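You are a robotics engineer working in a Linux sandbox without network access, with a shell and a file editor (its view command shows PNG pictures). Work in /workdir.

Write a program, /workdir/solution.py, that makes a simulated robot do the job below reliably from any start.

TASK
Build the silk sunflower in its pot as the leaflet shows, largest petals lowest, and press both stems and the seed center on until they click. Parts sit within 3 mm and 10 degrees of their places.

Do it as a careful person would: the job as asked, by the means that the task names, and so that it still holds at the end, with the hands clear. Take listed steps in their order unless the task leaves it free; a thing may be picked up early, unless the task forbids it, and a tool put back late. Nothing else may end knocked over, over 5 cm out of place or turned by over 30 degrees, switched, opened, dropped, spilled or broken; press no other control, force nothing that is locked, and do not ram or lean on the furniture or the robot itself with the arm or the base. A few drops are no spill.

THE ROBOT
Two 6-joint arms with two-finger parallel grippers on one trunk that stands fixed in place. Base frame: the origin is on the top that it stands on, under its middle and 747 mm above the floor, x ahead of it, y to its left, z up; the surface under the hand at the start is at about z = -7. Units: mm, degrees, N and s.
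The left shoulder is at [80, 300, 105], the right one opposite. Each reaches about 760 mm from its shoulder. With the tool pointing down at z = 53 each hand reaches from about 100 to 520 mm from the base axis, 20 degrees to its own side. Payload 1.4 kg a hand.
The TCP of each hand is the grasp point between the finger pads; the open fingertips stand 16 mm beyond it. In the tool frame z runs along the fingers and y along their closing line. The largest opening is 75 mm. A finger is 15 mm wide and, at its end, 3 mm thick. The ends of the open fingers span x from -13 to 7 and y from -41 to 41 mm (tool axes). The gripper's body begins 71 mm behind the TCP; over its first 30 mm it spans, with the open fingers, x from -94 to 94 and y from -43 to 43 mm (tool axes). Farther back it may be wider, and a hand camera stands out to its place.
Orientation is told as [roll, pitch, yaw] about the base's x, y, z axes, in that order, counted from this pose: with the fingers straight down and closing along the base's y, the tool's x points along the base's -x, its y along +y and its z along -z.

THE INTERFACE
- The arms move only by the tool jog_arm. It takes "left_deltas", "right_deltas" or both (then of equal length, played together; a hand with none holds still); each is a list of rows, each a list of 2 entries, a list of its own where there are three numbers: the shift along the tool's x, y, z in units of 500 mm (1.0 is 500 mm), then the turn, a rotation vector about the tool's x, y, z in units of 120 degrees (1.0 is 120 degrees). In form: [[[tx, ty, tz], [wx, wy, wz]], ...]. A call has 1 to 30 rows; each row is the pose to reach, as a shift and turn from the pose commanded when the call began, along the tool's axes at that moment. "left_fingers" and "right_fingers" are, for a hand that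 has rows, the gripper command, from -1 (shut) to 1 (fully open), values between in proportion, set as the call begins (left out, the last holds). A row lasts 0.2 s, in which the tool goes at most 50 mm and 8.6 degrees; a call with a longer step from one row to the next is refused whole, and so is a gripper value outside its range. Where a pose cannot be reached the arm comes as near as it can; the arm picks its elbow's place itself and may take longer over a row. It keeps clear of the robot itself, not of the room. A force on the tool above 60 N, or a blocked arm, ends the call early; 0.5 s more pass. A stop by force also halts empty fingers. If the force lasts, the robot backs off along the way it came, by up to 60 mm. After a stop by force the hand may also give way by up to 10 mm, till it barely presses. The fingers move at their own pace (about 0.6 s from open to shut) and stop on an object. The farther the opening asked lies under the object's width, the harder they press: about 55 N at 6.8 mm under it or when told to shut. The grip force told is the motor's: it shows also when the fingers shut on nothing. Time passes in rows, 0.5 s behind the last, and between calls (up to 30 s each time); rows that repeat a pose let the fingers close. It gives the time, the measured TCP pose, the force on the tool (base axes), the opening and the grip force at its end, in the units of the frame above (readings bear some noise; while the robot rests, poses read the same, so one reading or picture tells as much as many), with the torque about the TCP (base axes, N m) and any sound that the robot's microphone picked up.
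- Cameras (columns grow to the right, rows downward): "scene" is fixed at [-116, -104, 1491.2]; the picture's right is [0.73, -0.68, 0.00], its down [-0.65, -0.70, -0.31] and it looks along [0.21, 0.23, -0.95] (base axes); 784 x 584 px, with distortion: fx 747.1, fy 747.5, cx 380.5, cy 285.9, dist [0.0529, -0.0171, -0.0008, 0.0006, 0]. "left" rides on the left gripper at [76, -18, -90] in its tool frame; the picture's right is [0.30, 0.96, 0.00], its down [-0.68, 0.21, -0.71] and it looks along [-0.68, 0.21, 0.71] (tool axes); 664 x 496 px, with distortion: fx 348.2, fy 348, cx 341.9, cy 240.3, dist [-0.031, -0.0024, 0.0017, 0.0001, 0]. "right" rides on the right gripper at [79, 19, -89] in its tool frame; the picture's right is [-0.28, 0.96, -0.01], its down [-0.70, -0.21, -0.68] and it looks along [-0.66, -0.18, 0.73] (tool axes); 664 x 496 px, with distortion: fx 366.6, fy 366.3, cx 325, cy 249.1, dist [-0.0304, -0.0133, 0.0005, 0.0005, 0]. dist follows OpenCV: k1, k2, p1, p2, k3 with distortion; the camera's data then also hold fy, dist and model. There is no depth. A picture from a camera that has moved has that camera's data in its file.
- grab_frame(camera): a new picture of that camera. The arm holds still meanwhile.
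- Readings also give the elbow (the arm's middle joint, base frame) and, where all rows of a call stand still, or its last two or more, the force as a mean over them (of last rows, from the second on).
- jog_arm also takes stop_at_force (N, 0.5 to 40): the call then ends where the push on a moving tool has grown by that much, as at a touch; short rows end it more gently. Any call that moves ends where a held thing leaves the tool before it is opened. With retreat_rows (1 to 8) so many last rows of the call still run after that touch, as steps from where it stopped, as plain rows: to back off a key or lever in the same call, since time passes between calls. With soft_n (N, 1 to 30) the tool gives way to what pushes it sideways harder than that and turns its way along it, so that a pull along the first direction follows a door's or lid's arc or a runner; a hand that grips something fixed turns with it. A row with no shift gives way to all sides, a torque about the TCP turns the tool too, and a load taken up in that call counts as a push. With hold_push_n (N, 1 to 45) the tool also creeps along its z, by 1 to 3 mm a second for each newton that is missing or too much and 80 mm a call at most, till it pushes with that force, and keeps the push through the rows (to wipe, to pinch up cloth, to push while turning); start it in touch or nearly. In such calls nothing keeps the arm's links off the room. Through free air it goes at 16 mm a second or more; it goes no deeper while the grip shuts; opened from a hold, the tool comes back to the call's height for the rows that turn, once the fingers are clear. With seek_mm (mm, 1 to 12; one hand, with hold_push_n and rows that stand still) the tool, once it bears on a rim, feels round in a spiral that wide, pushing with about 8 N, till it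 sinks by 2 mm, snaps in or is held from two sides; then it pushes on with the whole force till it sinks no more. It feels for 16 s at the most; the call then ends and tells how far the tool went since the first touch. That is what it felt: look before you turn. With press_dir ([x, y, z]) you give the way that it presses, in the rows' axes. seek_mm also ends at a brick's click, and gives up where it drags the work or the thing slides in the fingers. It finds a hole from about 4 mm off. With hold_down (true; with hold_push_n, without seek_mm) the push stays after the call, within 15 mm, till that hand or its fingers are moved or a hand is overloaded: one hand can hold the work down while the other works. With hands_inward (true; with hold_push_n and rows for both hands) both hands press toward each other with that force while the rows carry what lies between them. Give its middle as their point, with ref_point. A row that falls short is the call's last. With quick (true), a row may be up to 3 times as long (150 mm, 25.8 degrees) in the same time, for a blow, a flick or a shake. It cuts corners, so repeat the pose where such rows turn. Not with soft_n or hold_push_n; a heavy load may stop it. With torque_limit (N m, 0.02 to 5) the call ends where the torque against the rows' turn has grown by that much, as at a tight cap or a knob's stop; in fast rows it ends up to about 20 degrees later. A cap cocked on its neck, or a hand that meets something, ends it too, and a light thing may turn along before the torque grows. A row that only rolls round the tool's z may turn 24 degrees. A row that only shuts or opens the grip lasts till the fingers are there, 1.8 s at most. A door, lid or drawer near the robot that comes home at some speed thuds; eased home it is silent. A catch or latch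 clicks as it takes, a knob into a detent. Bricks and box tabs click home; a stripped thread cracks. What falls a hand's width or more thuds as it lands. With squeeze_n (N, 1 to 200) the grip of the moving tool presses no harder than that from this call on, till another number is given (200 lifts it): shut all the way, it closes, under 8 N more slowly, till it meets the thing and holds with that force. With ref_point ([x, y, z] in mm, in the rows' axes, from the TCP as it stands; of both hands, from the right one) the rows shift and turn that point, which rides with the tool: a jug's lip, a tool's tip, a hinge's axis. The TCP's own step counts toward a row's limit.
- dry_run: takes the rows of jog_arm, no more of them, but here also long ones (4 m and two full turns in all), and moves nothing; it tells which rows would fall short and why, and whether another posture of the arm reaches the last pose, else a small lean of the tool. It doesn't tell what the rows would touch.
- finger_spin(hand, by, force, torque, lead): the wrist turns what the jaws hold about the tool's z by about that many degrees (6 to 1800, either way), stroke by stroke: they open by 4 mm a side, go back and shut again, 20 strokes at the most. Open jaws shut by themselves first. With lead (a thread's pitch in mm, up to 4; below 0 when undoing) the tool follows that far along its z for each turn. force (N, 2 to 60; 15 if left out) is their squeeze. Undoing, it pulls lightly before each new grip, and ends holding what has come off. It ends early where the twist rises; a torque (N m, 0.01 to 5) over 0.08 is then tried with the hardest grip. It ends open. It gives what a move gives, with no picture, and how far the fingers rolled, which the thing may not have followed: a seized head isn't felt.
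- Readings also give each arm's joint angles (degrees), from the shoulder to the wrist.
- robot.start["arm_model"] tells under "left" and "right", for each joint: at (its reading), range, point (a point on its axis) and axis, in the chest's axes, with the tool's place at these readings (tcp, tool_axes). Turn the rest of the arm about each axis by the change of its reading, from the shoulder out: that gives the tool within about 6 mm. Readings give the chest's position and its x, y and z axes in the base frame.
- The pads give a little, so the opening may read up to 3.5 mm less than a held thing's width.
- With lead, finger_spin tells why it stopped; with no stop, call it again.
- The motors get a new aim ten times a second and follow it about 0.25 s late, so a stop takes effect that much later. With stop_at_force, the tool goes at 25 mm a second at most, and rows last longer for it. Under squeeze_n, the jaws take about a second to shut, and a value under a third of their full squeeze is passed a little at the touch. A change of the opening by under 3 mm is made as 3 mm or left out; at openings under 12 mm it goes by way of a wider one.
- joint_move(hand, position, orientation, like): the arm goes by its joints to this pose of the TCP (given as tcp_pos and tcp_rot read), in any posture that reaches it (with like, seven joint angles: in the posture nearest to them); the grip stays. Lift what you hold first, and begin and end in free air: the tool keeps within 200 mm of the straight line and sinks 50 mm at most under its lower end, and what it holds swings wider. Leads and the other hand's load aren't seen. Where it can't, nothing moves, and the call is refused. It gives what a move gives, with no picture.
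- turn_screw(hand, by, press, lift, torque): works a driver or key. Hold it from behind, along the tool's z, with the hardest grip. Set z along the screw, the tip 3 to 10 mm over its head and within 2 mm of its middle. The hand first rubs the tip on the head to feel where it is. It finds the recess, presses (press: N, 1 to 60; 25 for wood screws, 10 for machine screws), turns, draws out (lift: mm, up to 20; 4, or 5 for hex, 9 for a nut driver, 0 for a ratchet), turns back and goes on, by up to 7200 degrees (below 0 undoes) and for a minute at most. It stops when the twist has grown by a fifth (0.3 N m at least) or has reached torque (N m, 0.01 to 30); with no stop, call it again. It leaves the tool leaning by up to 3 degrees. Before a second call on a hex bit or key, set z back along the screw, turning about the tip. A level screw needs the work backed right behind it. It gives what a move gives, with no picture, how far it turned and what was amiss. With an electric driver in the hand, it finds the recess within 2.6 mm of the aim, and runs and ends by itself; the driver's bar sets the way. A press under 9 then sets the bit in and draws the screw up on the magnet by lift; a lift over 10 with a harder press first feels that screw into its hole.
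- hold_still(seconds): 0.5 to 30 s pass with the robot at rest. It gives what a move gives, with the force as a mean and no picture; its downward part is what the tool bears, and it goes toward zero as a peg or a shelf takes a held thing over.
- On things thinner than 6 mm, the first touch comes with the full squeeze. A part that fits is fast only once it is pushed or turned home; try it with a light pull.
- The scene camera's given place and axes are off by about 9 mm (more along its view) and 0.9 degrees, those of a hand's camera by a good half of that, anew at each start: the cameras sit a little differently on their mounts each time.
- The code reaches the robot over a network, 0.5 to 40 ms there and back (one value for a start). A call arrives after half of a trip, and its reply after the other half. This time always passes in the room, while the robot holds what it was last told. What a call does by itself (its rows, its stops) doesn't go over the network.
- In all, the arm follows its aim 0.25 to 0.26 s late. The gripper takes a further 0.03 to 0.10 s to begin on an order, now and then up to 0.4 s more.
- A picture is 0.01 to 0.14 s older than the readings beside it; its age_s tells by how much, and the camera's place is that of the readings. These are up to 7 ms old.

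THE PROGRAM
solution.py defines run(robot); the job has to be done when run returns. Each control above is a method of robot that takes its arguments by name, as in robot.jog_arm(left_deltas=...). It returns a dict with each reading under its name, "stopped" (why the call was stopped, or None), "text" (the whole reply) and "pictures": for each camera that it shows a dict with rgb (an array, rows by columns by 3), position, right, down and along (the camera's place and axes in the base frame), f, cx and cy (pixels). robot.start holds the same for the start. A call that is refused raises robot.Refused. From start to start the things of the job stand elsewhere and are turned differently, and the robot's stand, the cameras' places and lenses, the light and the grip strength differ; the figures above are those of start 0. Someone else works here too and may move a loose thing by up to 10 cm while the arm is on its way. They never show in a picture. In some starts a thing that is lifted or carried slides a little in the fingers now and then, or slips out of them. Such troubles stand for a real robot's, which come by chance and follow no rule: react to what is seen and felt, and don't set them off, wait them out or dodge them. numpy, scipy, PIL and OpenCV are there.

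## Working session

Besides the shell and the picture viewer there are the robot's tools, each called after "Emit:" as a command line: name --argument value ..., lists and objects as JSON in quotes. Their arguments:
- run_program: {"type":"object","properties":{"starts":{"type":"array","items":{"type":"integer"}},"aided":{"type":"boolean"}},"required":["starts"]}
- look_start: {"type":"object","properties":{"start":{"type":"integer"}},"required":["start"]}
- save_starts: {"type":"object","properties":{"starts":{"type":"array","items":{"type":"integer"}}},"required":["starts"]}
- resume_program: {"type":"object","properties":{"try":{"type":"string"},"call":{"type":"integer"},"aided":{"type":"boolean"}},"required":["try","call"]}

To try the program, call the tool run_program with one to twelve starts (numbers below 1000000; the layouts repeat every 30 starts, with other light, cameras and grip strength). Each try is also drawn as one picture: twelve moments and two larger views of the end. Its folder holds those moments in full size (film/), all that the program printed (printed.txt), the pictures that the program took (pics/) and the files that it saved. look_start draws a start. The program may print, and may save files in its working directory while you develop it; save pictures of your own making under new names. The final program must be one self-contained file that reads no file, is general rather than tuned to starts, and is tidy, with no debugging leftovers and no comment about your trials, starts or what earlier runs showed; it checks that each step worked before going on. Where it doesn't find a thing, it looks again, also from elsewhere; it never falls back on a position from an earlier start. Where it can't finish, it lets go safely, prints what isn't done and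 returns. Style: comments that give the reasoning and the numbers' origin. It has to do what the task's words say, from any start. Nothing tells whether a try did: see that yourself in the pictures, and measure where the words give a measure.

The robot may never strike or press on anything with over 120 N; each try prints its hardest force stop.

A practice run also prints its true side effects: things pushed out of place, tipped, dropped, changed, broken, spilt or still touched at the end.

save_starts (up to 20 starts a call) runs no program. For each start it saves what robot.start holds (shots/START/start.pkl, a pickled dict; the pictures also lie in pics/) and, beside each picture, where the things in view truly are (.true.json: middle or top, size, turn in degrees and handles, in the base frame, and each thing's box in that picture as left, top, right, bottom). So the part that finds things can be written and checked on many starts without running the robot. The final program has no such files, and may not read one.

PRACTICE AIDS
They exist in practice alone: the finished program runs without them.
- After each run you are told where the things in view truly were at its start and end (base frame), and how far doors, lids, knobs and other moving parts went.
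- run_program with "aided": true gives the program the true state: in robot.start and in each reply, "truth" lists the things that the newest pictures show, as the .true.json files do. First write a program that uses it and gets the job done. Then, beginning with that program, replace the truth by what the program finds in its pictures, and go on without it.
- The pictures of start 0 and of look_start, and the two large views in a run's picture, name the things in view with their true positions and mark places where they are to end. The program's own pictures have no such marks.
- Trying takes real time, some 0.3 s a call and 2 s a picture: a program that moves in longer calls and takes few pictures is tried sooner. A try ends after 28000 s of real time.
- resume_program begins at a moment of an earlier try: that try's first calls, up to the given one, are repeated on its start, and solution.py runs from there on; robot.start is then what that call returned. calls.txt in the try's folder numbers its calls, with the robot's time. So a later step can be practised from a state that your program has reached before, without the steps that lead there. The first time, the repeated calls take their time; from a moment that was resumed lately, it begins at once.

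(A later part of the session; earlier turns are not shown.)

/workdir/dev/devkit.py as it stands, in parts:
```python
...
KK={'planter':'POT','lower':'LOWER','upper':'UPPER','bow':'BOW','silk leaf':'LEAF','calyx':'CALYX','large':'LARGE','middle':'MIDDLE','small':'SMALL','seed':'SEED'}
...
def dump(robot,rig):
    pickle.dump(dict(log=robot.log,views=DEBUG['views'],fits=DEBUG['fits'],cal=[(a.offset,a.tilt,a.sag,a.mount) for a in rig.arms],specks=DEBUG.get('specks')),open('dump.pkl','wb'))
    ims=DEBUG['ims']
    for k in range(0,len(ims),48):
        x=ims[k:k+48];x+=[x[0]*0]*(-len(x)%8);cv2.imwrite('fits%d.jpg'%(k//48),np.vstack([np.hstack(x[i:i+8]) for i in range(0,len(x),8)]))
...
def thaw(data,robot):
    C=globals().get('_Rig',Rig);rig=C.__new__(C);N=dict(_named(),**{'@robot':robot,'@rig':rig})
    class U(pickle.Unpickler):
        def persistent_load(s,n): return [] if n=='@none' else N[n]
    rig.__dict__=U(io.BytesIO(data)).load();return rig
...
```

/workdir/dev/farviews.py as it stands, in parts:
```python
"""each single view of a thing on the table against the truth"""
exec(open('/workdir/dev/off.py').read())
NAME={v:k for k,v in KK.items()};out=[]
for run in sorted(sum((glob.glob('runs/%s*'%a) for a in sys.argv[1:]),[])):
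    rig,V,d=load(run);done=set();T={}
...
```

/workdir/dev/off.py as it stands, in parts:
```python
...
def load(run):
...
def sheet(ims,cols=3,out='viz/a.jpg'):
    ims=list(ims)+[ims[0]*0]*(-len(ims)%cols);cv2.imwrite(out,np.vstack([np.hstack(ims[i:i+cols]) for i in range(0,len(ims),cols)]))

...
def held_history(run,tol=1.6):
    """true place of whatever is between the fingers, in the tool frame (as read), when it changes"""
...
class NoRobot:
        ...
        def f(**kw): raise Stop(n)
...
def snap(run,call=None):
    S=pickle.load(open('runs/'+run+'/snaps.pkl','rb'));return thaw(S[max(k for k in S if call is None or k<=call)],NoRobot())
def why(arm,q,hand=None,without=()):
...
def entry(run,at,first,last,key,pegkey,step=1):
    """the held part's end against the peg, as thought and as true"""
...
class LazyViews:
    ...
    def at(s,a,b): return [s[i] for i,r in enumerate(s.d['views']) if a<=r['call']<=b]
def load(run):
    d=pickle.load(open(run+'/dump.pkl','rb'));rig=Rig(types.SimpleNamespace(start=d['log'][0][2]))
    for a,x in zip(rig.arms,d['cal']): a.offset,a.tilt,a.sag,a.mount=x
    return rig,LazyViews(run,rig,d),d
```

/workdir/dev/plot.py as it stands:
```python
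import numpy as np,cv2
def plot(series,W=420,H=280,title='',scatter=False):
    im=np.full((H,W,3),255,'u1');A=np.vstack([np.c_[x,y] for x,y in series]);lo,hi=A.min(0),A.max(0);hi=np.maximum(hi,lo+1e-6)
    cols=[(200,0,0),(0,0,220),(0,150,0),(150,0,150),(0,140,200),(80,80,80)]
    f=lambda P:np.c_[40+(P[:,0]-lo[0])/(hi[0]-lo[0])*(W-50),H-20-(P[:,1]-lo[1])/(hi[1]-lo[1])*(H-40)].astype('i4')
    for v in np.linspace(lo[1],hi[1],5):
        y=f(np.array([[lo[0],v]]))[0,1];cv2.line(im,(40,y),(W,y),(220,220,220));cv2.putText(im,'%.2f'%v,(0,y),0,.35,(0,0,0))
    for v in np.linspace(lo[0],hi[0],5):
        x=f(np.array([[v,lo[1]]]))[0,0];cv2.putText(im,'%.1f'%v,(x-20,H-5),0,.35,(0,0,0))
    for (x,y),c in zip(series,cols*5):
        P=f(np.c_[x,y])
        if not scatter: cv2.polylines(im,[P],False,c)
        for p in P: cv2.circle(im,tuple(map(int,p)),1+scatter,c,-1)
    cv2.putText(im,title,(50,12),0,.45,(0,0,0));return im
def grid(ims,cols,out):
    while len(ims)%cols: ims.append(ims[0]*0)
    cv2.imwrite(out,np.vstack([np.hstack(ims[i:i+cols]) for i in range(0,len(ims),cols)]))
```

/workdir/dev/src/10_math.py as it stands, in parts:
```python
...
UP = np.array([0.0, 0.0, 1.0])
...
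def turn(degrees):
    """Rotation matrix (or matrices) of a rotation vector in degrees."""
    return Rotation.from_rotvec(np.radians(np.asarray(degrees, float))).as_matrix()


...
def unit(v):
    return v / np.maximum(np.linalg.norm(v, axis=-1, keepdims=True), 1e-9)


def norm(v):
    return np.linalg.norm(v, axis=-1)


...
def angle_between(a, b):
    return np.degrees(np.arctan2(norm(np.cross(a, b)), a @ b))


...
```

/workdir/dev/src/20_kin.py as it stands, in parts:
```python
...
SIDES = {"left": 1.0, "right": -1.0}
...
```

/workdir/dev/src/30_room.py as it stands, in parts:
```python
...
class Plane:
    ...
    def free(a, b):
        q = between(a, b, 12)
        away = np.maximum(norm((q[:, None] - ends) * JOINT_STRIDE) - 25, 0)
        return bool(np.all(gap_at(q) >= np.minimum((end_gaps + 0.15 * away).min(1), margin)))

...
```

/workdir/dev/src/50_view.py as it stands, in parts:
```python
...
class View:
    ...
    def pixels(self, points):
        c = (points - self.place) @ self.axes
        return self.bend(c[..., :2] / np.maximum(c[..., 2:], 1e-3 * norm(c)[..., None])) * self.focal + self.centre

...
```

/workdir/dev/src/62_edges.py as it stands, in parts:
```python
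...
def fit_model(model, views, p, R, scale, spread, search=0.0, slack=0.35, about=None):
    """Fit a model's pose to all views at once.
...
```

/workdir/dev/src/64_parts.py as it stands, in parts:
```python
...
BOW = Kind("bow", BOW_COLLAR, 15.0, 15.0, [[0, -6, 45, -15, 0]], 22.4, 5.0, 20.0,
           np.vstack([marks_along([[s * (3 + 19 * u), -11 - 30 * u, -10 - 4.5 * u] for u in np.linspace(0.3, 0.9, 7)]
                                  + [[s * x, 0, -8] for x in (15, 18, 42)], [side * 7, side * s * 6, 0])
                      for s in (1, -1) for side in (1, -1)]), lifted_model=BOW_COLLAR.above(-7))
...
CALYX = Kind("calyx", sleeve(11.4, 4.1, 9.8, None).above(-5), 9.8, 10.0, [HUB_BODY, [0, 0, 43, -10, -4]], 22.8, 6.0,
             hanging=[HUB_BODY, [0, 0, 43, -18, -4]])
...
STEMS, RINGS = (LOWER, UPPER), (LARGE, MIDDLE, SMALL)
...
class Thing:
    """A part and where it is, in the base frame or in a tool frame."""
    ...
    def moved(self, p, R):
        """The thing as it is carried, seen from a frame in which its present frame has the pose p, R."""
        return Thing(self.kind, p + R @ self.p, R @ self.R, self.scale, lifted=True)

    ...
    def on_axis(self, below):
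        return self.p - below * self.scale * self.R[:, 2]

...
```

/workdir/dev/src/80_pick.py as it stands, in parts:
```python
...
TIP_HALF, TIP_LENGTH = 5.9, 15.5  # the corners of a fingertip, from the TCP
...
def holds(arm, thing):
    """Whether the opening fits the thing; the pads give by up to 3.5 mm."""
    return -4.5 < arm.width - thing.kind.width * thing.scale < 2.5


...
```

View /workdir/viz/a.jpg

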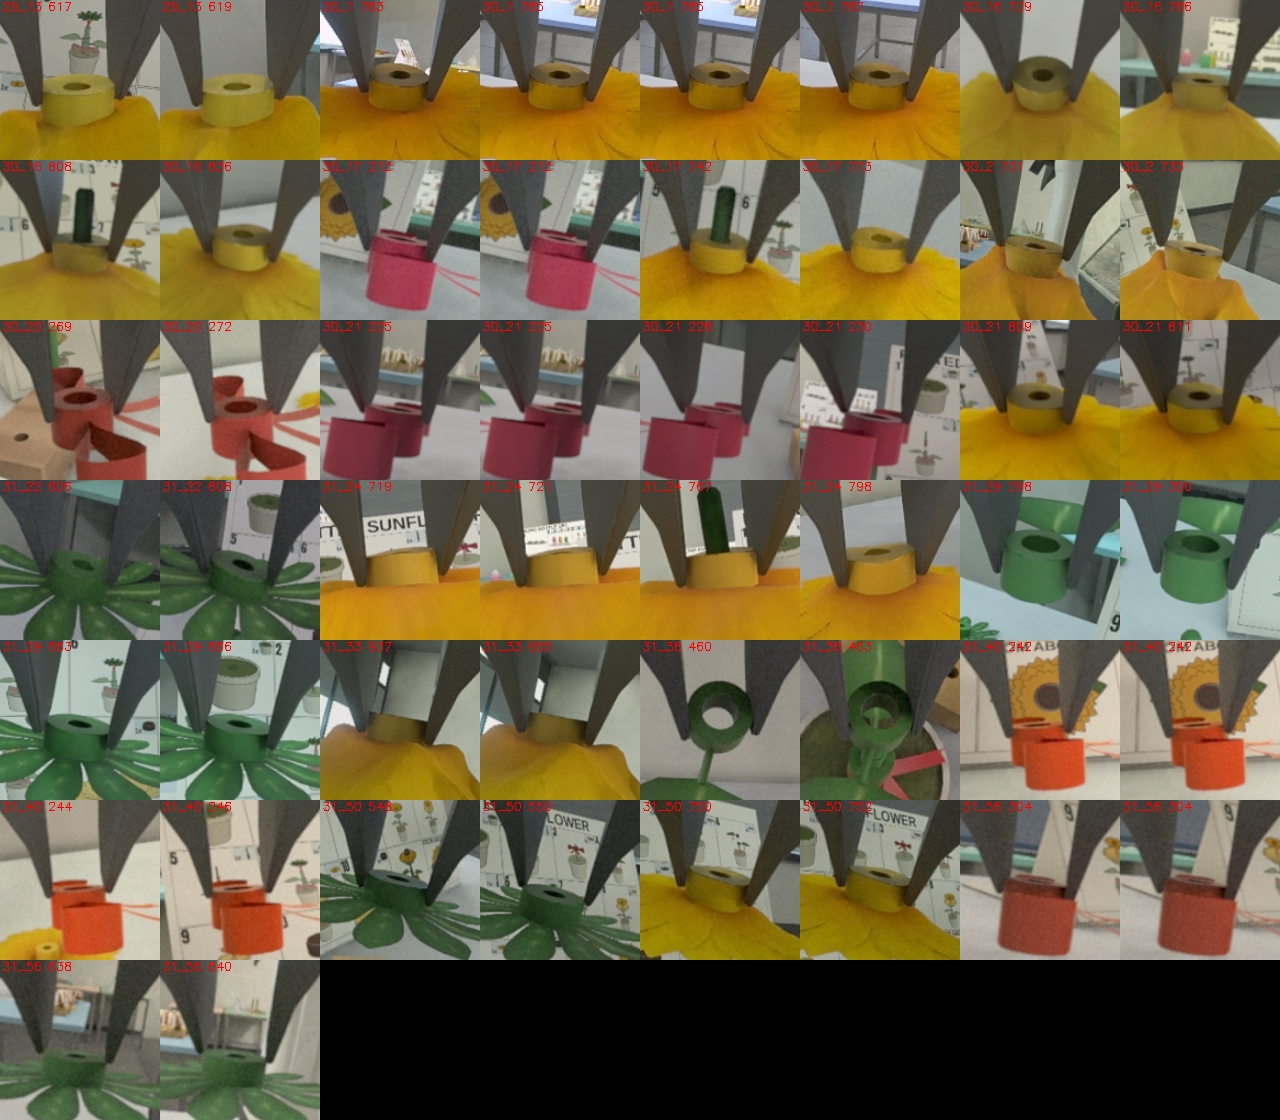

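```bash
cd /workdir && cat > dev/depths.py <<'E'
"""how deep the pads reach at the part's axis, for each pick"""
exec(open('/workdir/dev/off.py').read())
rows=[]
for run in sorted(sum((glob.glob('runs/%s*'%a) for a in sys.argv[1:]),[])):
    if not os.path.exists(run+'/snaps.pkl'): continue
    S=pickle.load(open(run+'/snaps.pkl','rb'));rig,V,d=load(run);was=False
    for c in sorted(S):
        r=thaw(S[c],NoRobot());a=[a for a in r.arms if a.held is not None]
        if a and not was and a[0].held.kind in (CALYX,*RINGS,BOW):
            h=a[0].held;v=V.at(c,c)
            if v:
                v=v[0];p,R=v.tool;part=h.moved(p,R);f=fit_model(part.model,[v],part.p,part.R,part.scale,[6,6,6,.4,.4,0,0],3.)
                def geo(hp):
                    lean=np.degrees(np.arctan2(-h.R[0,2],-h.R[2,2]));corner=np.array([TIP_HALF*np.sign(lean),0,TIP_LENGTH]);up=h.R[:,2];ahead=np.cross([0,1,0],up)
                    return lean,(hp-corner)@up,(hp-corner)@ahead
                rows.append((h.kind.name[:5],run[6:].replace('start',''),c,*geo(h.p),*geo(R.T@(f.p-p))[1:],f.share,a[0].width-h.kind.width*h.scale))
        was=bool(a)
for r in sorted(rows,key=lambda r:(r[0],r[3])):
    if r[0]=='calyx' or r[4]<4 or r[6]<3.5: print('%s %s %d lean %.0f  depth %.1f ahead %.1f | by size %.1f %.1f (%.2f) dw %.1f'%r)
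E
python3 dev/depths.py 029 030 031
```

```text
bow 30_21 225 lean 57  depth 2.3 ahead 0.5 | by size 2.2 3.6 (0.87) dw -1.5
calyx 30_17 560 lean 24  depth 6.5 ahead 3.8 | by size 7.3 2.3 (0.85) dw -1.1
calyx 30_21 580 lean 25  depth 5.7 ahead 3.3 | by size 6.2 2.4 (0.86) dw -0.2
calyx 30_2 668 lean 29  depth 7.5 ahead 4.4 | by size 7.3 4.9 (0.88) dw -1.4
calyx 30_1 558 lean 30  depth 6.9 ahead 3.1 | by size 7.4 1.8 (0.91) dw -0.6
calyx 30_18 584 lean 30  depth 5.9 ahead 3.4 | by size 5.8 3.4 (0.87) dw -0.2
calyx 29_5 529 lean 30  depth 6.1 ahead 2.6 | by size 5.3 4.5 (0.99) dw -1.0
calyx 29_13 551 lean 30  depth 6.4 ahead 3.4 | by size 6.2 3.9 (1.00) dw -0.2
calyx 31_22 603 lean 30  depth 5.9 ahead 3.4 | by size 6.5 1.8 (0.92) dw -0.9
calyx 30_15 695 lean 30  depth 7.7 ahead 2.7 | by size 8.0 2.0 (0.89) dw -1.1
calyx 31_39 1222 lean 30  depth 6.6 ahead 3.9 | by size 6.4 4.2 (0.95) dw -0.3
calyx 31_40 556 lean 30  depth 6.7 ahead 2.9 | by size 6.4 3.9 (0.89) dw -0.8
calyx 31_29 565 lean 31  depth 5.8 ahead 1.2 | by size 4.6 4.3 (0.97) dw -1.3
calyx 30_16 584 lean 31  depth 5.9 ahead 3.0 | by size 5.4 4.3 (0.87) dw -0.8
calyx 29_27 580 lean 35  depth 6.5 ahead 3.0 | by size 6.0 4.8 (0.99) dw -0.3
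calyx 31_14 519 lean 35  depth 6.5 ahead 3.5 | by size 6.5 3.2 (0.95) dw -1.2
calyx 29_12 636 lean 35  depth 7.3 ahead 2.9 | by size 7.4 2.6 (0.98) dw -1.1
calyx 31_23 542 lean 35  depth 6.4 ahead 2.7 | by size 6.1 3.6 (0.92) dw -0.9
calyx 31_24 554 lean 36  depth 7.2 ahead 1.9 | by size 7.0 2.5 (0.92) dw -1.0
calyx 30_24 557 lean 36  depth 8.1 ahead 2.7 | by size 7.3 5.4 (0.98) dw -1.0
calyx 29_24 573 lean 36  depth 7.2 ahead 2.3 | by size 7.0 2.8 (0.99) dw -0.8
calyx 31_33 640 lean 40  depth 5.9 ahead 1.4 | by size 6.0 0.9 (1.00) dw -1.1
calyx 29_20 700 lean 40  depth 6.1 ahead 2.3 | by size 5.8 3.1 (0.97) dw -0.4
calyx 30_20 577 lean 40  depth 6.7 ahead 1.2 | by size 6.4 2.8 (0.97) dw -1.1
calyx 31_50 546 lean 41  depth 7.2 ahead 1.4 | by size 7.3 0.9 (1.00) dw -0.9
calyx 31_56 636 lean 41  depth 7.0 ahead -0.2 | by size 7.0 -0.2 (0.87) dw -1.2
calyx 29_26 515 lean 41  depth 7.1 ahead -0.2 | by size 6.8 1.6 (1.00) dw -0.5
calyx 29_3 614 lean 45  depth 6.4 ahead 1.8 | by size 6.7 0.4 (1.00) dw -0.1
calyx 29_3 572 lean 45  depth 6.8 ahead 2.5 | by size 6.9 1.8 (1.00) dw -0.1
```

```bash
cd /workdir && cat >> dev/off.py <<'E'

def handcrop(v,k=2.0,size=300,label=''):
    px=v.pixels(v.tool[0]+v.tool[1]@[0,0,12]);M=np.array([[-k,0,size/2+k*px[0]],[0,-k,size/2+k*px[1]]]);im=cv2.warpAffine(np.ascontiguousarray(v.rgb[...,::-1]),M,(size,size),flags=cv2.INTER_CUBIC);im=(255*(im/255.)**.7).astype('u1')
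    cv2.putText(im,'%s %d w%.1f'%(label,v.call,v.width),(2,12),0,.45,(0,0,255));return im
E
cat > /tmp/a.py <<'E'
exec(open('/workdir/dev/off.py').read())
ims=[]
for run,a,b in (('031_start56',636,640),('030_start20',577,580)):
    rig,V,d=load('runs/'+run);ims+=[handcrop(v,2.,250,run[-7:]) for v in V.at(a,b)]
    for k in range(a-3,b+2):
        n,kw,rep,_=d['log'][k]
        if n=='jog_arm':
            h='left' if 'left_deltas' in kw else 'right';print(k,len(kw[h+'_deltas']),rep['t'],rep[h+'_tcp_pos'],rep[h+'_gripper_width'],rep[h+'_grasp_force'],[(t['centre'],t['tilt']) for t in rep.get('truth',[]) if 'calyx' in t['name']],rep['stopped'] and rep['stopped'][:20])
sheet(ims,5)
E
python3 /tmp/a.py
```

```text
633 1 914.7 [561.3, 27.9, 12.0] 39.7 0.0 [([562.0, 19.0, 0.0], 0)] None
634 7 917.4 [562.5, 26.6, 11.5] 21.6 28.6 [([564.0, 18.0, 0.0], 0)] None
635 6 919.1 [560.8, 28.6, 29.9] 21.6 28.7 [([561.0, 19.0, 16.0], 1)] None
637 29 925.7 [187.1, -70.5, 227.8] 21.3 26.4 [([179.0, -84.0, 205.0], 5)] None
639 12 928.8 [128.1, -95.9, 248.5] 21.3 26.8 [([118.0, -111.0, 227.0], 1)] None
641 5 930.7 [129.4, -99.2, 238.7] 0.0 0.1 [([101.0, -185.0, 59.0], 166)] stopped in row 5 (le
574 1 841.7 [643.1, 458.3, 17.3] 38.9 0.2 [([649.0, 456.0, -3.0], 0)] None
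575 7 844.4 [643.7, 457.8, 17.0] 22.0 26.8 [([650.0, 456.0, -3.0], 0)] None
576 7 846.3 [641.6, 456.3, 37.4] 22.0 26.7 [([647.0, 455.0, 15.0], 1)] None
578 30 853.1 [287.7, 125.8, 252.9] 22.0 27.1 [([292.0, 124.0, 233.0], 19)] None
579 7 855.0 [208.5, 119.8, 183.9] 22.0 26.7 [([212.0, 124.0, 158.0], 11)] None
581 22 860.4 [189.0, 196.1, 259.0] 0.0 6.8 [([388.0, 180.0, -3.0], 180)] stopped in row 20 (l
```

View /workdir/viz/a.jpg

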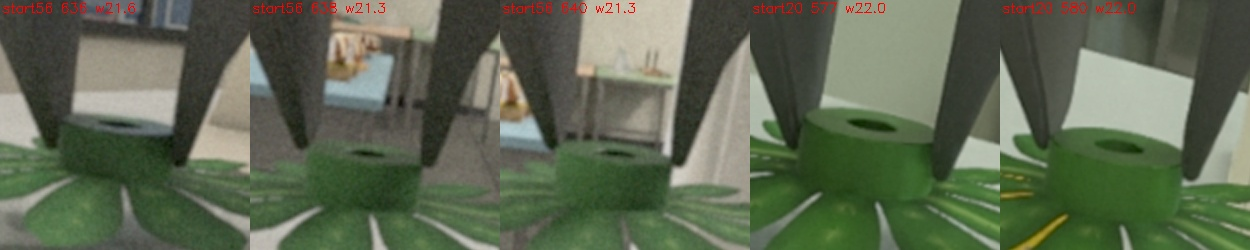

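```bash
cd /workdir && cat > /tmp/a.py <<'E'
exec(open('/workdir/dev/off.py').read())
tot=0
for run in sorted(glob.glob('runs/02[1-9]*')+glob.glob('runs/03[01]*')):
    if not os.path.exists(run+'/dump.pkl'): continue
    old=None;ev=[];tot+=1
    try:
      for k,t,x,R,w,f in held_history(run):
        if old is None or old[0]!=t['name'] or k-old[3]>4: old=[t['name'],x,k,k,w];continue
        d=R@(x-old[1])
        if d[2]<-2.4 and k-old[2]>1 and not('ring' in t['name'] and k-old[2]<4) and 'planter' not in t['name']: ev.append('%s@%d+%d:%.0f/%.0f%s'%(t['name'].split()[1][:4],k,k-old[2],d[2],norm(d[:2]),'*' if abs(w-old[4])>.05 else ''))
        old[1],old[3],old[4]=x,k,w
    except Exception as e: continue
    ev=[e for e in ev if int(e.split('+')[1].split(':')[0])<28]
    if ev: print(run[5:],' '.join(ev))
print(tot)
E
python3 /tmp/a.py | cut -c1-220
```

```text
021_start2 leaf@416+3:-4/9 caly@573+3:-5/6
021_start24 lowe@137+15:-5/2 bow@212+5:-3/10 leaf@299+7:-4/3 uppe@450+15:-4/10 caly@527+3:-4/7
021_start28 leaf@390+3:-4/16 uppe@483+15:-3/4 uppe@485+17:-3/9 peta@749+5:-3/10
021_start3 lowe@148+17:-9/9
025_start11 bow@221+3:-5/14 uppe@501+16:-6/11 caly@573+3:-5/5 seed@897+3:-3/18
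025_start2 leaf@406+3:-4/8 caly@574+3:-6/2
025_start24 lowe@139+17:-3/6 leaf@294+7:-3/4 caly@542+3:-5/10 peta@621+7:-4/1
025_start3 lowe@138+16:-9/11
025_start4 bow@232+5:-3/26 bow@233+6:-4/3 uppe@509+17:-3/19
028_start13 lowe@204+14:-6/20
028_start20 lowe@158+15:-3/7 bow@247+8:-5/12*
028_start3 lowe@138+15:-7/15 leaf@342+3:-3/22
028_start7 peta@817+8:-3/10 peta@882+5:-8/3
028_start8 bow@411+3:-70/161 bow@413+5:-20/35 bow@415+7:-25/78
029_start13 peta@616+6:-7/17 seed@839+3:-4/18
029_start20 caly@701+3:-3/5 peta@774+9:-3/6 peta@783+18:-4/3 peta@785+20:-3/7 peta@786+21:-7/10 peta@846+4:-13/5 peta@851+9:-13/15 peta@852+10:-5/23 peta@887+4:-3/2
029_start24 leaf@322+7:-3/1 uppe@489+15:-4/8 caly@574+3:-3/10 peta@639+4:-7/7 peta@641+6:-4/1 seed@873+3:-4/20
029_start26 peta@589+8:-3/2 peta@732+4:-3/0
029_start27 caly@581+3:-3/5
029_start3 leaf@332+3:-7/25 leaf@335+6:-3/2 leaf@337+8:-2/15 leaf@422+5:-4/17 peta@925+5:-5/7
030_start1 leaf@386+3:-3/15
030_start15 leaf@439+3:-3/6
030_start16 lowe@165+20:-2/8 caly@585+3:-4/17
030_start17 caly@561+3:-2/1
030_start18 peta@647+4:-4/8
030_start2 leaf@426+3:-11/8 peta@830+27:-3/1*
030_start20 bow@270+5:-3/10* caly@578+3:-3/3 caly@579+4:-5/2
030_start21 leaf@395+4:-4/6 caly@582+4:-3/2
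030_start24 bow@239+2:-3/23 leaf@312+6:-3/10 leaf@390+3:-7/11 seed@962+11:-16/3 seed@995+12:-17/2 seed@1029+11:-16/3
031_start14 bow@220+3:-3/20 leaf@291+3:-3/11 caly@520+3:-3/4 peta@587+6:-4/8
031_start22 bow@218+3:-5/18 bow@219+4:-4/4 leaf@313+4:-3/4
031_start23 leaf@381+18:-29/79 caly@543+3:-3/2
031_start24 leaf@320+4:-3/1 peta@625+4:-3/6
031_start29 lowe@134+15:-3/23 lowe@136+17:-4/25 leaf@299+5:-7/6 leaf@395+4:-10/6 leaf@415+24:-38/83 uppe@471+17:-5/4
031_start33 seed@260+3:-4/24 bow@295+3:-3/48 bow@296+4:-3/7 leaf@376+3:-3/22
031_start36 leaf@458+3:-10/15
031_start39 uppe@1122+16:-3/21
031_start50 bow@204+5:-3/1* uppe@472+18:-3/7 caly@547+3:-3/10
031_start56 leaf@472+3:-3/7 caly@637+3:-4/7*
48
```

```bash
cd /workdir && cat > dev/holds.py <<'E'
"""collect in-hand pictures with the pose as gripped"""
exec(open('/workdir/dev/off.py').read())
out=[]
for run in sorted(sum((glob.glob('runs/%s*'%a) for a in sys.argv[1:]),[])):
    if not os.path.exists(run+'/snaps.pkl'): continue
    S=pickle.load(open(run+'/snaps.pkl','rb'));rig,V,d=load(run);was=False;C=sorted(S)
    for c in C:
        r=thaw(S[c],NoRobot());a=[a for a in r.arms if a.held is not None]
        if a and not was:
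            h=a[0].held;name=a[0].name;end=min([k for k in range(c,len(d['log'])) if d['log'][k][1].get(name+'_fingers',-1)>-1 or d['log'][k][2].get(name+'_gripper_width',9)<2]+[len(d['log'])])
            ids=[i for i,v in enumerate(d['views']) if c<=v['call']<end and v['arm']==name]
            out.append(dict(run=run,kind=[n for n in KK.values() if globals()[n] is h.kind][0],p=h.p,R=h.R,scale=h.scale,ids=ids,calls=[d['views'][i]['call'] for i in ids]))
        was=bool(a)
pickle.dump(out,open('/tmp/holds.pkl','wb'));print(len(out),sum(len(o['ids']) for o in out))
E
python3 dev/holds.py 028 029 030 031; cat > /tmp/a.py <<'E'
exec(open('/workdir/dev/off.py').read())
H=pickle.load(open('/tmp/holds.pkl','rb'));last=None
for h in H:
    if h['run']!=last: rig,V,d=load(h['run']);last=h['run']
    t=Thing(globals()[h['kind']],h['p'],h['R'],h['scale'],True);L=[]
    for i in h['ids'][1:4]:
        v=V[i];p,R=v.tool;part=t.moved(p,R);pivot=part.on_axis(part.kind.depth-3);ray=unit(pivot-v.place);side=unit(np.cross(ray,part.R[:,2]))
        f=fit_model(part.model,[v],part.p,part.R,part.scale,[.2,4,4,.4,.4,0,.01],8.,0.,(pivot,np.stack([ray,side,np.cross(side,ray)],1)))
        L.append((v.call,(f.p-part.p)@np.cross(side,ray),f.share,v.width))
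    if any(abs(x[1])>1.2 for x in L): print(h['run'][5:],h['kind'],' | '.join('%d %.1f (%.2f) w%.1f'%x for x in L))
E
time python3 /tmp/a.py
```

```text
294 1377
029_start13 LARGE 615 -0.0 (0.88) w21.6 | 617 -3.9 (0.88) w21.6 | 619 -3.8 (0.89) w21.6
029_start20 LARGE 770 0.2 (0.95) w22.0 | 788 -3.6 (0.85) w22.0 | 791 -3.8 (0.83) w22.0
030_start17 BOW 215 -0.1 (0.72) w21.1 | 217 -0.2 (0.77) w21.1 | 273 -1.8 (0.46) w21.1
030_start2 LOWER 167 1.5 (1.00) w10.4 | 170 1.2 (0.86) w10.4
030_start2 LARGE 731 -5.4 (0.43) w22.0 | 733 -7.3 (0.50) w22.0 | 735 -7.5 (0.57) w22.0
030_start2 MIDDLE 807 0.0 (0.86) w23.2 | 809 0.1 (0.94) w23.2 | 833 6.4 (0.20) w7.2
030_start20 BOW 269 -0.0 (0.81) w21.2 | 272 -3.3 (0.85) w20.9 | 321 -2.9 (0.55) w20.9
030_start20 CALYX 580 -3.6 (0.98) w22.0
030_start21 BOW 228 0.0 (0.78) w20.3 | 230 -3.1 (0.60) w20.0 | 233 -2.7 (0.60) w20.0
031_start22 CALYX 606 -1.3 (0.44) w22.1 | 608 -1.5 (0.37) w22.1 | 610 -1.1 (0.42) w21.8
031_start36 BOW 272 0.0 (0.80) w22.0 | 274 0.0 (0.79) w22.0 | 335 -2.1 (0.54) w21.7
031_start40 BOW 244 -3.3 (0.77) w20.0 | 246 -3.3 (0.73) w20.0 | 248 -0.8 (0.57) w20.0
031_start50 BOW 203 -0.1 (0.85) w21.2 | 205 -2.2 (0.81) w21.1 | 266 -2.1 (0.61) w21.1
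031_start50 CALYX 548 -0.0 (0.99) w22.1 | 550 -5.9 (0.93) w21.7 | 552 -5.9 (0.96) w21.7
031_start56 CALYX 638 -5.5 (0.74) w21.3 | 640 -3.3 (0.62) w21.3
real	0m33.947s
user	0m32.912s
sys	0m0.622s
```

```bash
cd /workdir && cat > /tmp/a.py <<'E'
exec(open('/workdir/dev/off.py').read())
H=pickle.load(open('/tmp/holds.pkl','rb'));last=None;out=[]
for h in H:
    if h['run']!=last: rig,V,d=load(h['run']);last=h['run']
    kind=globals()[h['kind']];NAME={v:k for k,v in KK.items()};n=0
    for i,c in zip(h['ids'],h['calls']):
        F=[f for f in d['fits'] if f[0]==c and len(f[6])==3]
        if len(F)<2: continue
        v=V[i];fits=[fit_model(kind.lifted_model,[v],*f[2:6],*f[6]) for f in F];firm,free=fits[0],max(fits[1:],key=lambda f:f.hits*f.share);p,R=F[0][2:4]
        T=[t for t in d['log'][c][2].get('truth',[]) if NAME[h['kind']] in t['name']]
        if not T: continue
        t=min(T,key=lambda t:norm(t['centre']-p));up=turn([0,-.0,0])@UP
        out.append(dict(run=h['run'][6:],call=c,kind=h['kind'],n=n,firm=firm.share,shift=norm(firm.p-p),free=free.share,ratio=free.hits/max(firm.hits,1),ang=angle_between(free.R[:,2],R[:,2]),was=angle_between(R[:,2],up),now=angle_between(free.R[:,2],up),true=t['tilt'],bump=len(d['log'][c-1][1].get(v.arm.name+'_deltas',[]))==1));n+=1
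pickle.dump(out,open('/tmp/checks.pkl','wb'));print(len(out))
for o in out:
    if o['ang']>3.5 and (o['free']>.75 and o['ratio']>1 or o['ratio']>1.3) or (o['true'] or 0)>o['was']+3.5: print('%(run)s %(call)d %(kind)s #%(n)d bump %(bump)d firm %(firm).2f %(shift).1f free %(free).2f x%(ratio).2f ang %(ang).0f tilt was %(was).0f now %(now).0f true %(true)s'%o)
E
time python3 /tmp/a.py
```

```text
707
28_start3 243 BOW #1 bump 1 firm 0.77 0.4 free 0.81 x1.07 ang 5 tilt was 1 now 5 true 1
28_start8 1076 SMALL #0 bump 0 firm 0.57 1.1 free 0.78 x1.04 ang 10 tilt was 3 now 13 true 2
28_start8 1082 SMALL #1 bump 0 firm 0.97 0.1 free 0.97 x1.00 ang 0 tilt was 0 now 0 true 12
28_start8 1119 SMALL #2 bump 0 firm 0.73 0.9 free 0.79 x1.07 ang 2 tilt was 0 now 2 true 8
28_start8 1160 SMALL #3 bump 0 firm 0.48 1.0 free 0.91 x2.79 ang 4 tilt was 1 now 4 true 3
30_start1 785 SMALL #1 bump 0 firm 0.80 0.0 free 0.88 x1.09 ang 4 tilt was 0 now 5 true 1
30_start1 787 SMALL #2 bump 0 firm 0.77 0.1 free 0.94 x1.23 ang 4 tilt was 1 now 4 true 3
30_start16 766 MIDDLE #0 bump 0 firm 0.55 1.2 free 0.81 x1.45 ang 6 tilt was 12 now 7 true 7
30_start16 836 SMALL #0 bump 0 firm 0.78 0.8 free 0.83 x1.08 ang 4 tilt was 2 now 4 true 1
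30_start17 773 SMALL #0 bump 0 firm 0.68 0.3 free 0.81 x1.21 ang 4 tilt was 2 now 5 true 1
30_start2 733 LARGE #1 bump 0 firm 0.35 2.8 free 0.91 x2.76 ang 9 tilt was 0 now 9 true 9
30_start2 833 MIDDLE #2 bump 1 firm 0.00 1.2 free 0.30 x9.00 ang 4 tilt was 1 now 2 true 58
30_start21 225 BOW #0 bump 0 firm 0.50 1.3 free 0.88 x1.18 ang 7 tilt was 1 now 8 true 2
30_start21 230 BOW #1 bump 0 firm 0.53 3.6 free 0.71 x3.50 ang 5 tilt was 1 now 5 true 5
30_start21 811 SMALL #1 bump 0 firm 0.67 0.1 free 0.88 x1.28 ang 5 tilt was 1 now 6 true 2
31_start22 608 CALYX #1 bump 0 firm 0.36 2.1 free 0.96 x2.46 ang 11 tilt was 1 now 12 true 11
31_start24 798 SMALL #0 bump 0 firm 0.46 0.8 free 0.67 x1.43 ang 6 tilt was 0 now 6 true 1
31_start24 802 SMALL #1 bump 0 firm 0.80 0.8 free 0.77 x1.04 ang 1 tilt was 0 now 0 true 5
31_start29 300 LEAF #1 bump 0 firm 0.73 0.1 free 0.91 x1.27 ang 4 tilt was 1 now 3 true 4
31_start29 666 CALYX #4 bump 1 firm 0.52 0.8 free 0.97 x1.86 ang 6 tilt was 1 now 6 true 6
31_start33 819 LARGE #4 bump 0 firm 0.53 2.4 free 0.59 x1.10 ang 3 tilt was 0 now 3 true 5
31_start33 955 LARGE #10 bump 0 firm 0.70 0.5 free 0.94 x1.04 ang 4 tilt was 14 now 10 true 10
31_start36 463 LEAF #1 bump 0 firm 0.59 0.3 free 0.78 x1.42 ang 22 tilt was 1 now 22 true 1
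31_start36 466 LEAF #2 bump 0 firm 0.74 0.3 free 0.74 x0.99 ang 0 tilt was 1 now 0 true 21
31_start36 495 LEAF #3 bump 1 firm 0.67 0.0 free 0.67 x0.89 ang 3 tilt was 2 now 3 true 24
31_start36 539 LEAF #4 bump 1 firm 0.80 0.2 free 0.78 x0.97 ang 1 tilt was 4 now 5 true 26
31_start36 567 LEAF #5 bump 1 firm 0.81 0.1 free 0.77 x0.93 ang 2 tilt was 6 now 7 true 28
31_start36 596 LEAF #6 bump 1 firm 0.72 0.2 free 0.76 x0.95 ang 4 tilt was 8 now 8 true 30
31_start36 618 LEAF #7 bump 1 firm 0.80 0.1 free 0.85 x1.07 ang 1 tilt was 10 now 11 true 32
31_start36 632 LEAF #8 bump 1 firm 0.73 0.1 free 0.76 x0.98 ang 1 tilt was 11 now 11 true 32
31_start36 652 LEAF #9 bump 0 firm 0.80 0.1 free 0.83 x1.02 ang 1 tilt was 13 now 14 true 34
31_start36 683 LEAF #10 bump 1 firm 0.78 0.2 free 0.78 x0.99 ang 2 tilt was 15 now 15 true 36
31_start36 693 LEAF #11 bump 0 firm 0.66 0.2 free 0.68 x1.02 ang 0 tilt was 1 now 1 true 22
31_start36 723 LEAF #12 bump 1 firm 0.69 0.1 free 0.66 x0.95 ang 1 tilt was 3 now 3 true 24
31_start36 758 LEAF #13 bump 1 firm 0.81 0.1 free 0.79 x0.86 ang 1 tilt was 5 now 5 true 26
31_start36 778 LEAF #14 bump 1 firm 0.79 0.1 free 0.81 x0.97 ang 1 tilt was 6 now 7 true 27
31_start36 805 LEAF #15 bump 1 firm 0.81 0.1 free 0.80 x0.93 ang 1 tilt was 8 now 8 true 29
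31_start36 828 LEAF #16 bump 1 firm 0.79 0.1 free 0.80 x1.02 ang 1 tilt was 10 now 10 true 31
31_start36 839 LEAF #17 bump 1 firm 0.77 0.1 free 0.79 x1.05 ang 1 tilt was 11 now 11 true 31
31_start36 857 LEAF #18 bump 0 firm 0.83 0.1 free 0.82 x0.96 ang 1 tilt was 13 now 13 true 34
31_start36 871 LEAF #19 bump 1 firm 0.74 0.2 free 0.78 x0.97 ang 1 tilt was 13 now 12 true 34
31_start36 881 LEAF #20 bump 0 firm 0.68 0.3 free 0.67 x0.99 ang 1 tilt was 0 now 1 true 20
31_start36 906 LEAF #21 bump 1 firm 0.66 0.2 free 0.66 x0.94 ang 23 tilt was 2 now 25 true 23
31_start36 937 LEAF #22 bump 1 firm 0.82 0.2 free 0.82 x1.01 ang 1 tilt was 4 now 3 true 24
31_start36 956 LEAF #23 bump 1 firm 0.80 0.0 free 0.78 x0.87 ang 1 tilt was 5 now 5 true 25
31_start36 974 LEAF #24 bump 1 firm 0.78 0.2 free 0.82 x1.05 ang 2 tilt was 5 now 6 true 25
31_start36 994 LEAF #25 bump 1 firm 0.84 0.2 free 0.83 x0.92 ang 1 tilt was 7 now 7 true 27
31_start36 1008 LEAF #26 bump 1 firm 0.81 0.0 free 0.79 x0.95 ang 1 tilt was 7 now 8 true 27
31_start36 1027 LEAF #27 bump 1 firm 0.80 0.1 free 0.83 x1.03 ang 1 tilt was 9 now 10 true 29
31_start36 1042 LEAF #28 bump 1 firm 0.78 0.0 free 0.83 x1.06 ang 3 tilt was 10 now 11 true 29
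31_start40 246 BOW #1 bump 0 firm 0.53 1.4 free 0.86 x2.34 ang 5 tilt was 1 now 5 true 1
31_start50 752 SMALL #1 bump 0 firm 0.75 0.1 free 0.84 x1.10 ang 4 tilt was 0 now 4 true 2
31_start56 640 CALYX #1 bump 0 firm 0.60 3.2 free 0.83 x1.35 ang 6 tilt was 1 now 5 true 1
real	0m56.112s
user	0m53.918s
sys	0m0.786s
```

```bash
cd /workdir && grep -v "spot v" runs/031_start39/notes.txt | awk '/^leaf/{n++} n>=1' | grep -v "press" | awk '/does not go on/{print; exit} {print}' | tail -42 | cut -c1-125
```

```text
      fit#98 [436] shares [0.19] moved [ 1.94 -4.06 -3.74] turn [-1.4  2.2  0. ] scale 0.994
   blocked (-1.5, 0) [-0.6  0.2 -3.4] 451
      fit#99 [462] shares [0.55] moved [ 0.02 -0.02 -0.01] turn [ 0. -0.  0.] scale 0.994
      fit#100 [462] shares [0.58] moved [0.3  0.23 0.08] turn [-1.3 -2.8 -0. ] scale 0.994
      fit#101 [462] shares [0.58] moved [0.3  0.23 0.08] turn [-1.3 -2.8 -0. ] scale 0.994
      fit#102 [462] shares [0.51] moved [-0.07 -0.29  0.6 ] turn [-1.2  1.6 -0. ] scale 0.993
      fit#103 [462] shares [0.48] moved [0.1  1.78 0.46] turn [ 0.5 -7.3 -0. ] scale 0.992
      fit#104 [462] shares [0.36] moved [-1.5  0.8 -0.1] turn [ 0.2  6.4 -0. ] scale 0.993
      fit#105 [462] shares [0.21] moved [ 1.99 -3.99 -3.83] turn [-2.   1.9  0. ] scale 0.994
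   blocked (0, 1.5) [-0.7  1.  -2.8] 499
      fit#106 [507] shares [0.56] moved [ 0.03 -0.01 -0.03] turn [ 0.  -0.1  0. ] scale 0.993
      fit#107 [507] shares [0.57] moved [ 0.08 -0.01 -0.04] turn [ 0.2 -0.4  0. ] scale 0.994
      fit#108 [507] shares [0.57] moved [ 0.08 -0.01 -0.04] turn [ 0.2 -0.4  0. ] scale 0.994
      fit#109 [507] shares [0.28] moved [-0.05  0.04  0.24] turn [-1.1  0.  -0. ] scale 0.993
      fit#110 [507] shares [0.51] moved [0.11 1.92 0.58] turn [ 0.5 -7.9 -0. ] scale 0.993
      fit#111 [507] shares [0.38] moved [ 0.47 -1.95  5.88] turn [-2.1  1.4 -0. ] scale 0.992
      fit#112 [507] shares [0.24] moved [ 2.34 -3.9  -3.9 ] turn [-0.3  0.9  0. ] scale 0.994
   blocked (0, -1.5) [ 1.  -0.6 -0.5] 527
      fit#113 [539] shares [0.54] moved [0.   0.02 0.01] turn [ 0.1 -0.1  0. ] scale 0.993
      fit#114 [539] shares [0.58] moved [ 0.07  0.02 -0.01] turn [ 0.3 -0.5  0. ] scale 0.994
      fit#115 [539] shares [0.58] moved [ 0.07  0.02 -0.01] turn [ 0.3 -0.5  0. ] scale 0.994
      fit#116 [539] shares [0.47] moved [-0.21 -0.23  0.53] turn [-0.1  1.7 -0. ] scale 0.993
      fit#117 [539] shares [0.3] moved [-1.09  3.98  0.99] turn [ 1.  -7.9 -0. ] scale 0.993
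      fit#118 [539] shares [0.34] moved [ 0.15 -2.15  5.75] turn [-2.3  2.6 -0. ] scale 0.992
      fit#119 [539] shares [0.22] moved [ 2.55 -3.95 -3.98] turn [-1.7  0.5 -0. ] scale 0.994
   blocked (3, 0) [3.4 3.  1.5] 567
      fit#120 [582] shares [0.58] moved [-0.    0.03  0.01] turn [ 0.  -0.1  0. ] scale 0.993
      fit#121 [582] shares [0.59] moved [-0.    0.13  0.02] turn [ 0.1 -0.4  0. ] scale 0.993
      fit#122 [582] shares [0.59] moved [-0.    0.13  0.02] turn [ 0.1 -0.4  0. ] scale 0.993
      fit#123 [582] shares [0.32] moved [-0.07  0.02  0.32] turn [-1.2 -0.  -0. ] scale 0.993
      fit#124 [582] shares [0.56] moved [0.84 0.63 0.47] turn [ 1.5 -8.1 -0. ] scale 0.993
      fit#125 [582] shares [0.25] moved [-1.25  1.21 -0.44] turn [ 0.9  4.4 -0. ] scale 0.993
      fit#126 [582] shares [0.26] moved [ 2.52 -3.43 -4.1 ] turn [-2.7  0.3  0. ] scale 0.995
   blocked (-3, 0) [-2.1 -0.6  6. ] 600
      fit#127 [608] shares [0.58] moved [-0.04  0.09  0.02] turn [ 0.1 -0.1  0. ] scale 0.993
      fit#128 [608] shares [0.57] moved [ 0.04  0.05 -0.  ] turn [ 0.3 -0.4  0. ] scale 0.993
      fit#129 [608] shares [0.57] moved [ 0.04  0.05 -0.  ] turn [ 0.3 -0.4  0. ] scale 0.993
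      fit#130 [608] shares [0.31] moved [-0.06  0.51  0.26] turn [-1.2 -1.6  0. ] scale 0.993
      fit#131 [608] shares [0.58] moved [0.84 0.54 0.54] turn [ 1.7 -8.   0. ] scale 0.993
      fit#132 [608] shares [0.32] moved [-0.99  1.25 -0.4 ] turn [0.2 3.2 0. ] scale 0.993
      fit#133 [608] shares [0.28] moved [-0.02  1.05 -3.26] turn [0.1 2.9 0. ] scale 0.994
Trouble: the leaf does not go on 608
```

```bash
cd /workdir && grep -v "spot v\|fit#\|press" runs/031_start39/notes.txt | awk '/^leaf/{n++} n>=1' | head -26 | cut -c1-100; python3 - <<'E'
exec(open('/workdir/dev/off.py').read())
S=pickle.load(open('runs/031_start39/snaps.pkl','rb'));c=max(k for k in S if k<400)
entry('031_start39',c,c+10,400,'leaf','lower',3)
d=pickle.load(open('runs/031_start39/dump.pkl','rb'));print([d['log'][390][2].get(h+'_joint angles') for h in SIDES])
E
```

```text
leaf right score 5.5 lean 45 yaw 353
@311
   entered (0, 0) [ 0.9  1.7 -9.3] 346
   blocked (0, 0) [ 0.4  0.8 -3.2] 386
   blocked (1.5, 0) [ 2.3  2.1 -2.1] 427
   blocked (-1.5, 0) [-0.6  0.2 -3.4] 451
   blocked (0, 1.5) [-0.7  1.  -2.8] 499
   blocked (0, -1.5) [ 1.  -0.6 -0.5] 527
   blocked (3, 0) [3.4 3.  1.5] 567
   blocked (-3, 0) [-2.1 -0.6  6. ] 600
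Trouble: the leaf does not go on 608
@609
   entered (0, 0) [-0.   1.  -7.4] 624
   blocked (0, 0) [ 0.2  0.3 -3.3] 655
   blocked (1.5, 0) [ 1.   1.  -2.5] 700
   blocked (-1.5, 0) [-1.2 -1.4  1.9] 714
   blocked (0, 1.5) [-0.7  2.1 -1.8] 753
   blocked (0, -1.5) [ 1.2 -0.1 -1.9] 789
   blocked (3, 0) [2.6 3.1 1.1] 834
   blocked (-3, 0) [-1.9 -1.   5.7] 862
Trouble: the leaf does not go on 871
@872
   entered (0, 0) [-0.2 -0.2 -7.3] 899
   blocked (0, 0) [ 0.2  0.3 -2.6] 913
   blocked (1.5, 0) [ 1.5  1.8 -0.8] 940
   entered (-1.5, 0) [ 0.1 -1.2 -5.1] 974
321 [-0.3  0.4  6.4] lag [-0.   0.9 -1.3] F [1 3 2] true [-34 -20  61] tilt 0 peg [298 207]
324 [-0.2  0.3 -1.9] lag [-0.3  0.1 -0.5] F [1 2 2] true [-34 -20  53] tilt 1 peg [298 207]
327 [0.5 1.8 3.9] lag [-0.2 -0.8  0.7] F [-3 -7 -4] true [-33 -19  58] tilt 0 peg [298 207]
330 [0.2 1.1 2.5] lag [-1.1  0.5  0.1] F [3 4 1] true [-33 -19  57] tilt 0 peg [298 207]
333 [0.3 1.1 2.6] lag [-1.5  0.9  0.1] F [2 5 1] true [-33 -19  57] tilt 0 peg [298 207]
336 [-1.3 -2.7 -1.6] lag [-1.3  0.4 -0.6] F [4 8 4] true [-35 -23  53] tilt 1 peg [298 207]
339 [-1.2 -2.3 -2.1] lag [-0.2 -0.4 -0.9] F [-1 -1 -1] true [-35 -23  53] tilt 1 peg [298 207]
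342 [-0.1  0.4  0.7] lag [ 0.2  0.1 -1.2] F [ 0 -4 -1] true [-34 -20  55] tilt 0 peg [298 207]
345 [ 0.3  1.2 -4. ] lag [-0.6  1.4 -1.6] F [1 1 1] true [-33 -19  51] tilt 0 peg [298 207]
348 [  0.2   0.1 -14.3] lag [-0.9 -0.5  0.1] F [1 4 0] true [-34 -20  40] tilt 1 peg [298 207]
351 [  0.6   1.1 -11.5] lag [-1.1 -0.9  0.9] F [ 0  0 -1] true [-33 -19  42] tilt 0 peg [298 207]
354 [  0.5   1.  -10.3] lag [-1.4 -0.7  1.1] F [1 2 0] true [-33 -19  44] tilt 0 peg [298 207]
357 [ 0.2  0.1 -8.2] lag [-1.4  0.4  0.1] F [ 1  1 -1] true [-34 -20  46] tilt 0 peg [298 207]
360 [ -0.6  -1.7 -11.7] lag [-1.   0.1 -0.7] F [2 4 1] true [-34 -22  43] tilt 1 peg [298 207]
363 [ -0.2  -0.5 -11.6] lag [-0.5  0.3 -1.1] F [ 0 -1  0] true [-34 -21  43] tilt 0 peg [298 207]
366 [  0.6   1.1 -15.8] lag [-0.9  0.8 -0.9] F [1 4 2] true [-33 -19  38] tilt 0 peg [298 207]
369 [  0.6   1.1 -15.7] lag [-0.8  1.1 -0.7] F [2 7 4] true [-33 -19  38] tilt 1 peg [298 207]
372 [  0.4   0.8 -16.1] lag [-0.8  1.8 -1.1] F [1 4 4] true [-34 -20  38] tilt 1 peg [299 207]
375 [  0.5   0.9 -16.2] lag [-0.1  1.   0.1] F [2 4 4] true [-34 -20  37] tilt 2 peg [299 207]
378 [  0.4   0.6 -16.3] lag [0.2 1.1 0.3] F [0 3 4] true [-34 -20  37] tilt 3 peg [299 207]
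381 [  0.5   0.6 -16.5] lag [ 0.2  1.7 -0. ] F [0 3 5] true [-34 -20  37] tilt 3 peg [299 207]
384 [  0.4   0.8 -16.5] lag [0.7 1.1 0.9] F [1 3 5] true [-34 -20  36] tilt 4 peg [299 207]
387 [  0.6   1.  -16. ] lag [0.  0.1 0.1] F [0 1 3] true [-34 -20  36] tilt 5 peg [299 207]
390 [ -0.1  -0.3 -16.3] lag [-0.4 -1.2  1.4] F [-1 -2 -2] true [-35 -21  35] tilt 4 peg [299 207]
396 [ 0.4  1.1 -7.1] lag [ 0.1 -1.1  1. ] F [-1 -2 -1] true [-34 -20  45] tilt 5 peg [299 207]
399 [ 0.4  1.1 -7.4] lag [ 0.2 -0.7  0.4] F [-1 -1  0] true [-34 -20  45] tilt 5 peg [299 207]
[[-9.5, -26.7, 0.0, 84.7, 81.2, 90.2, -5.8], [68.1, 32.2, 0.0, 71.8, 32.6, 108.8, 19.9]]
```

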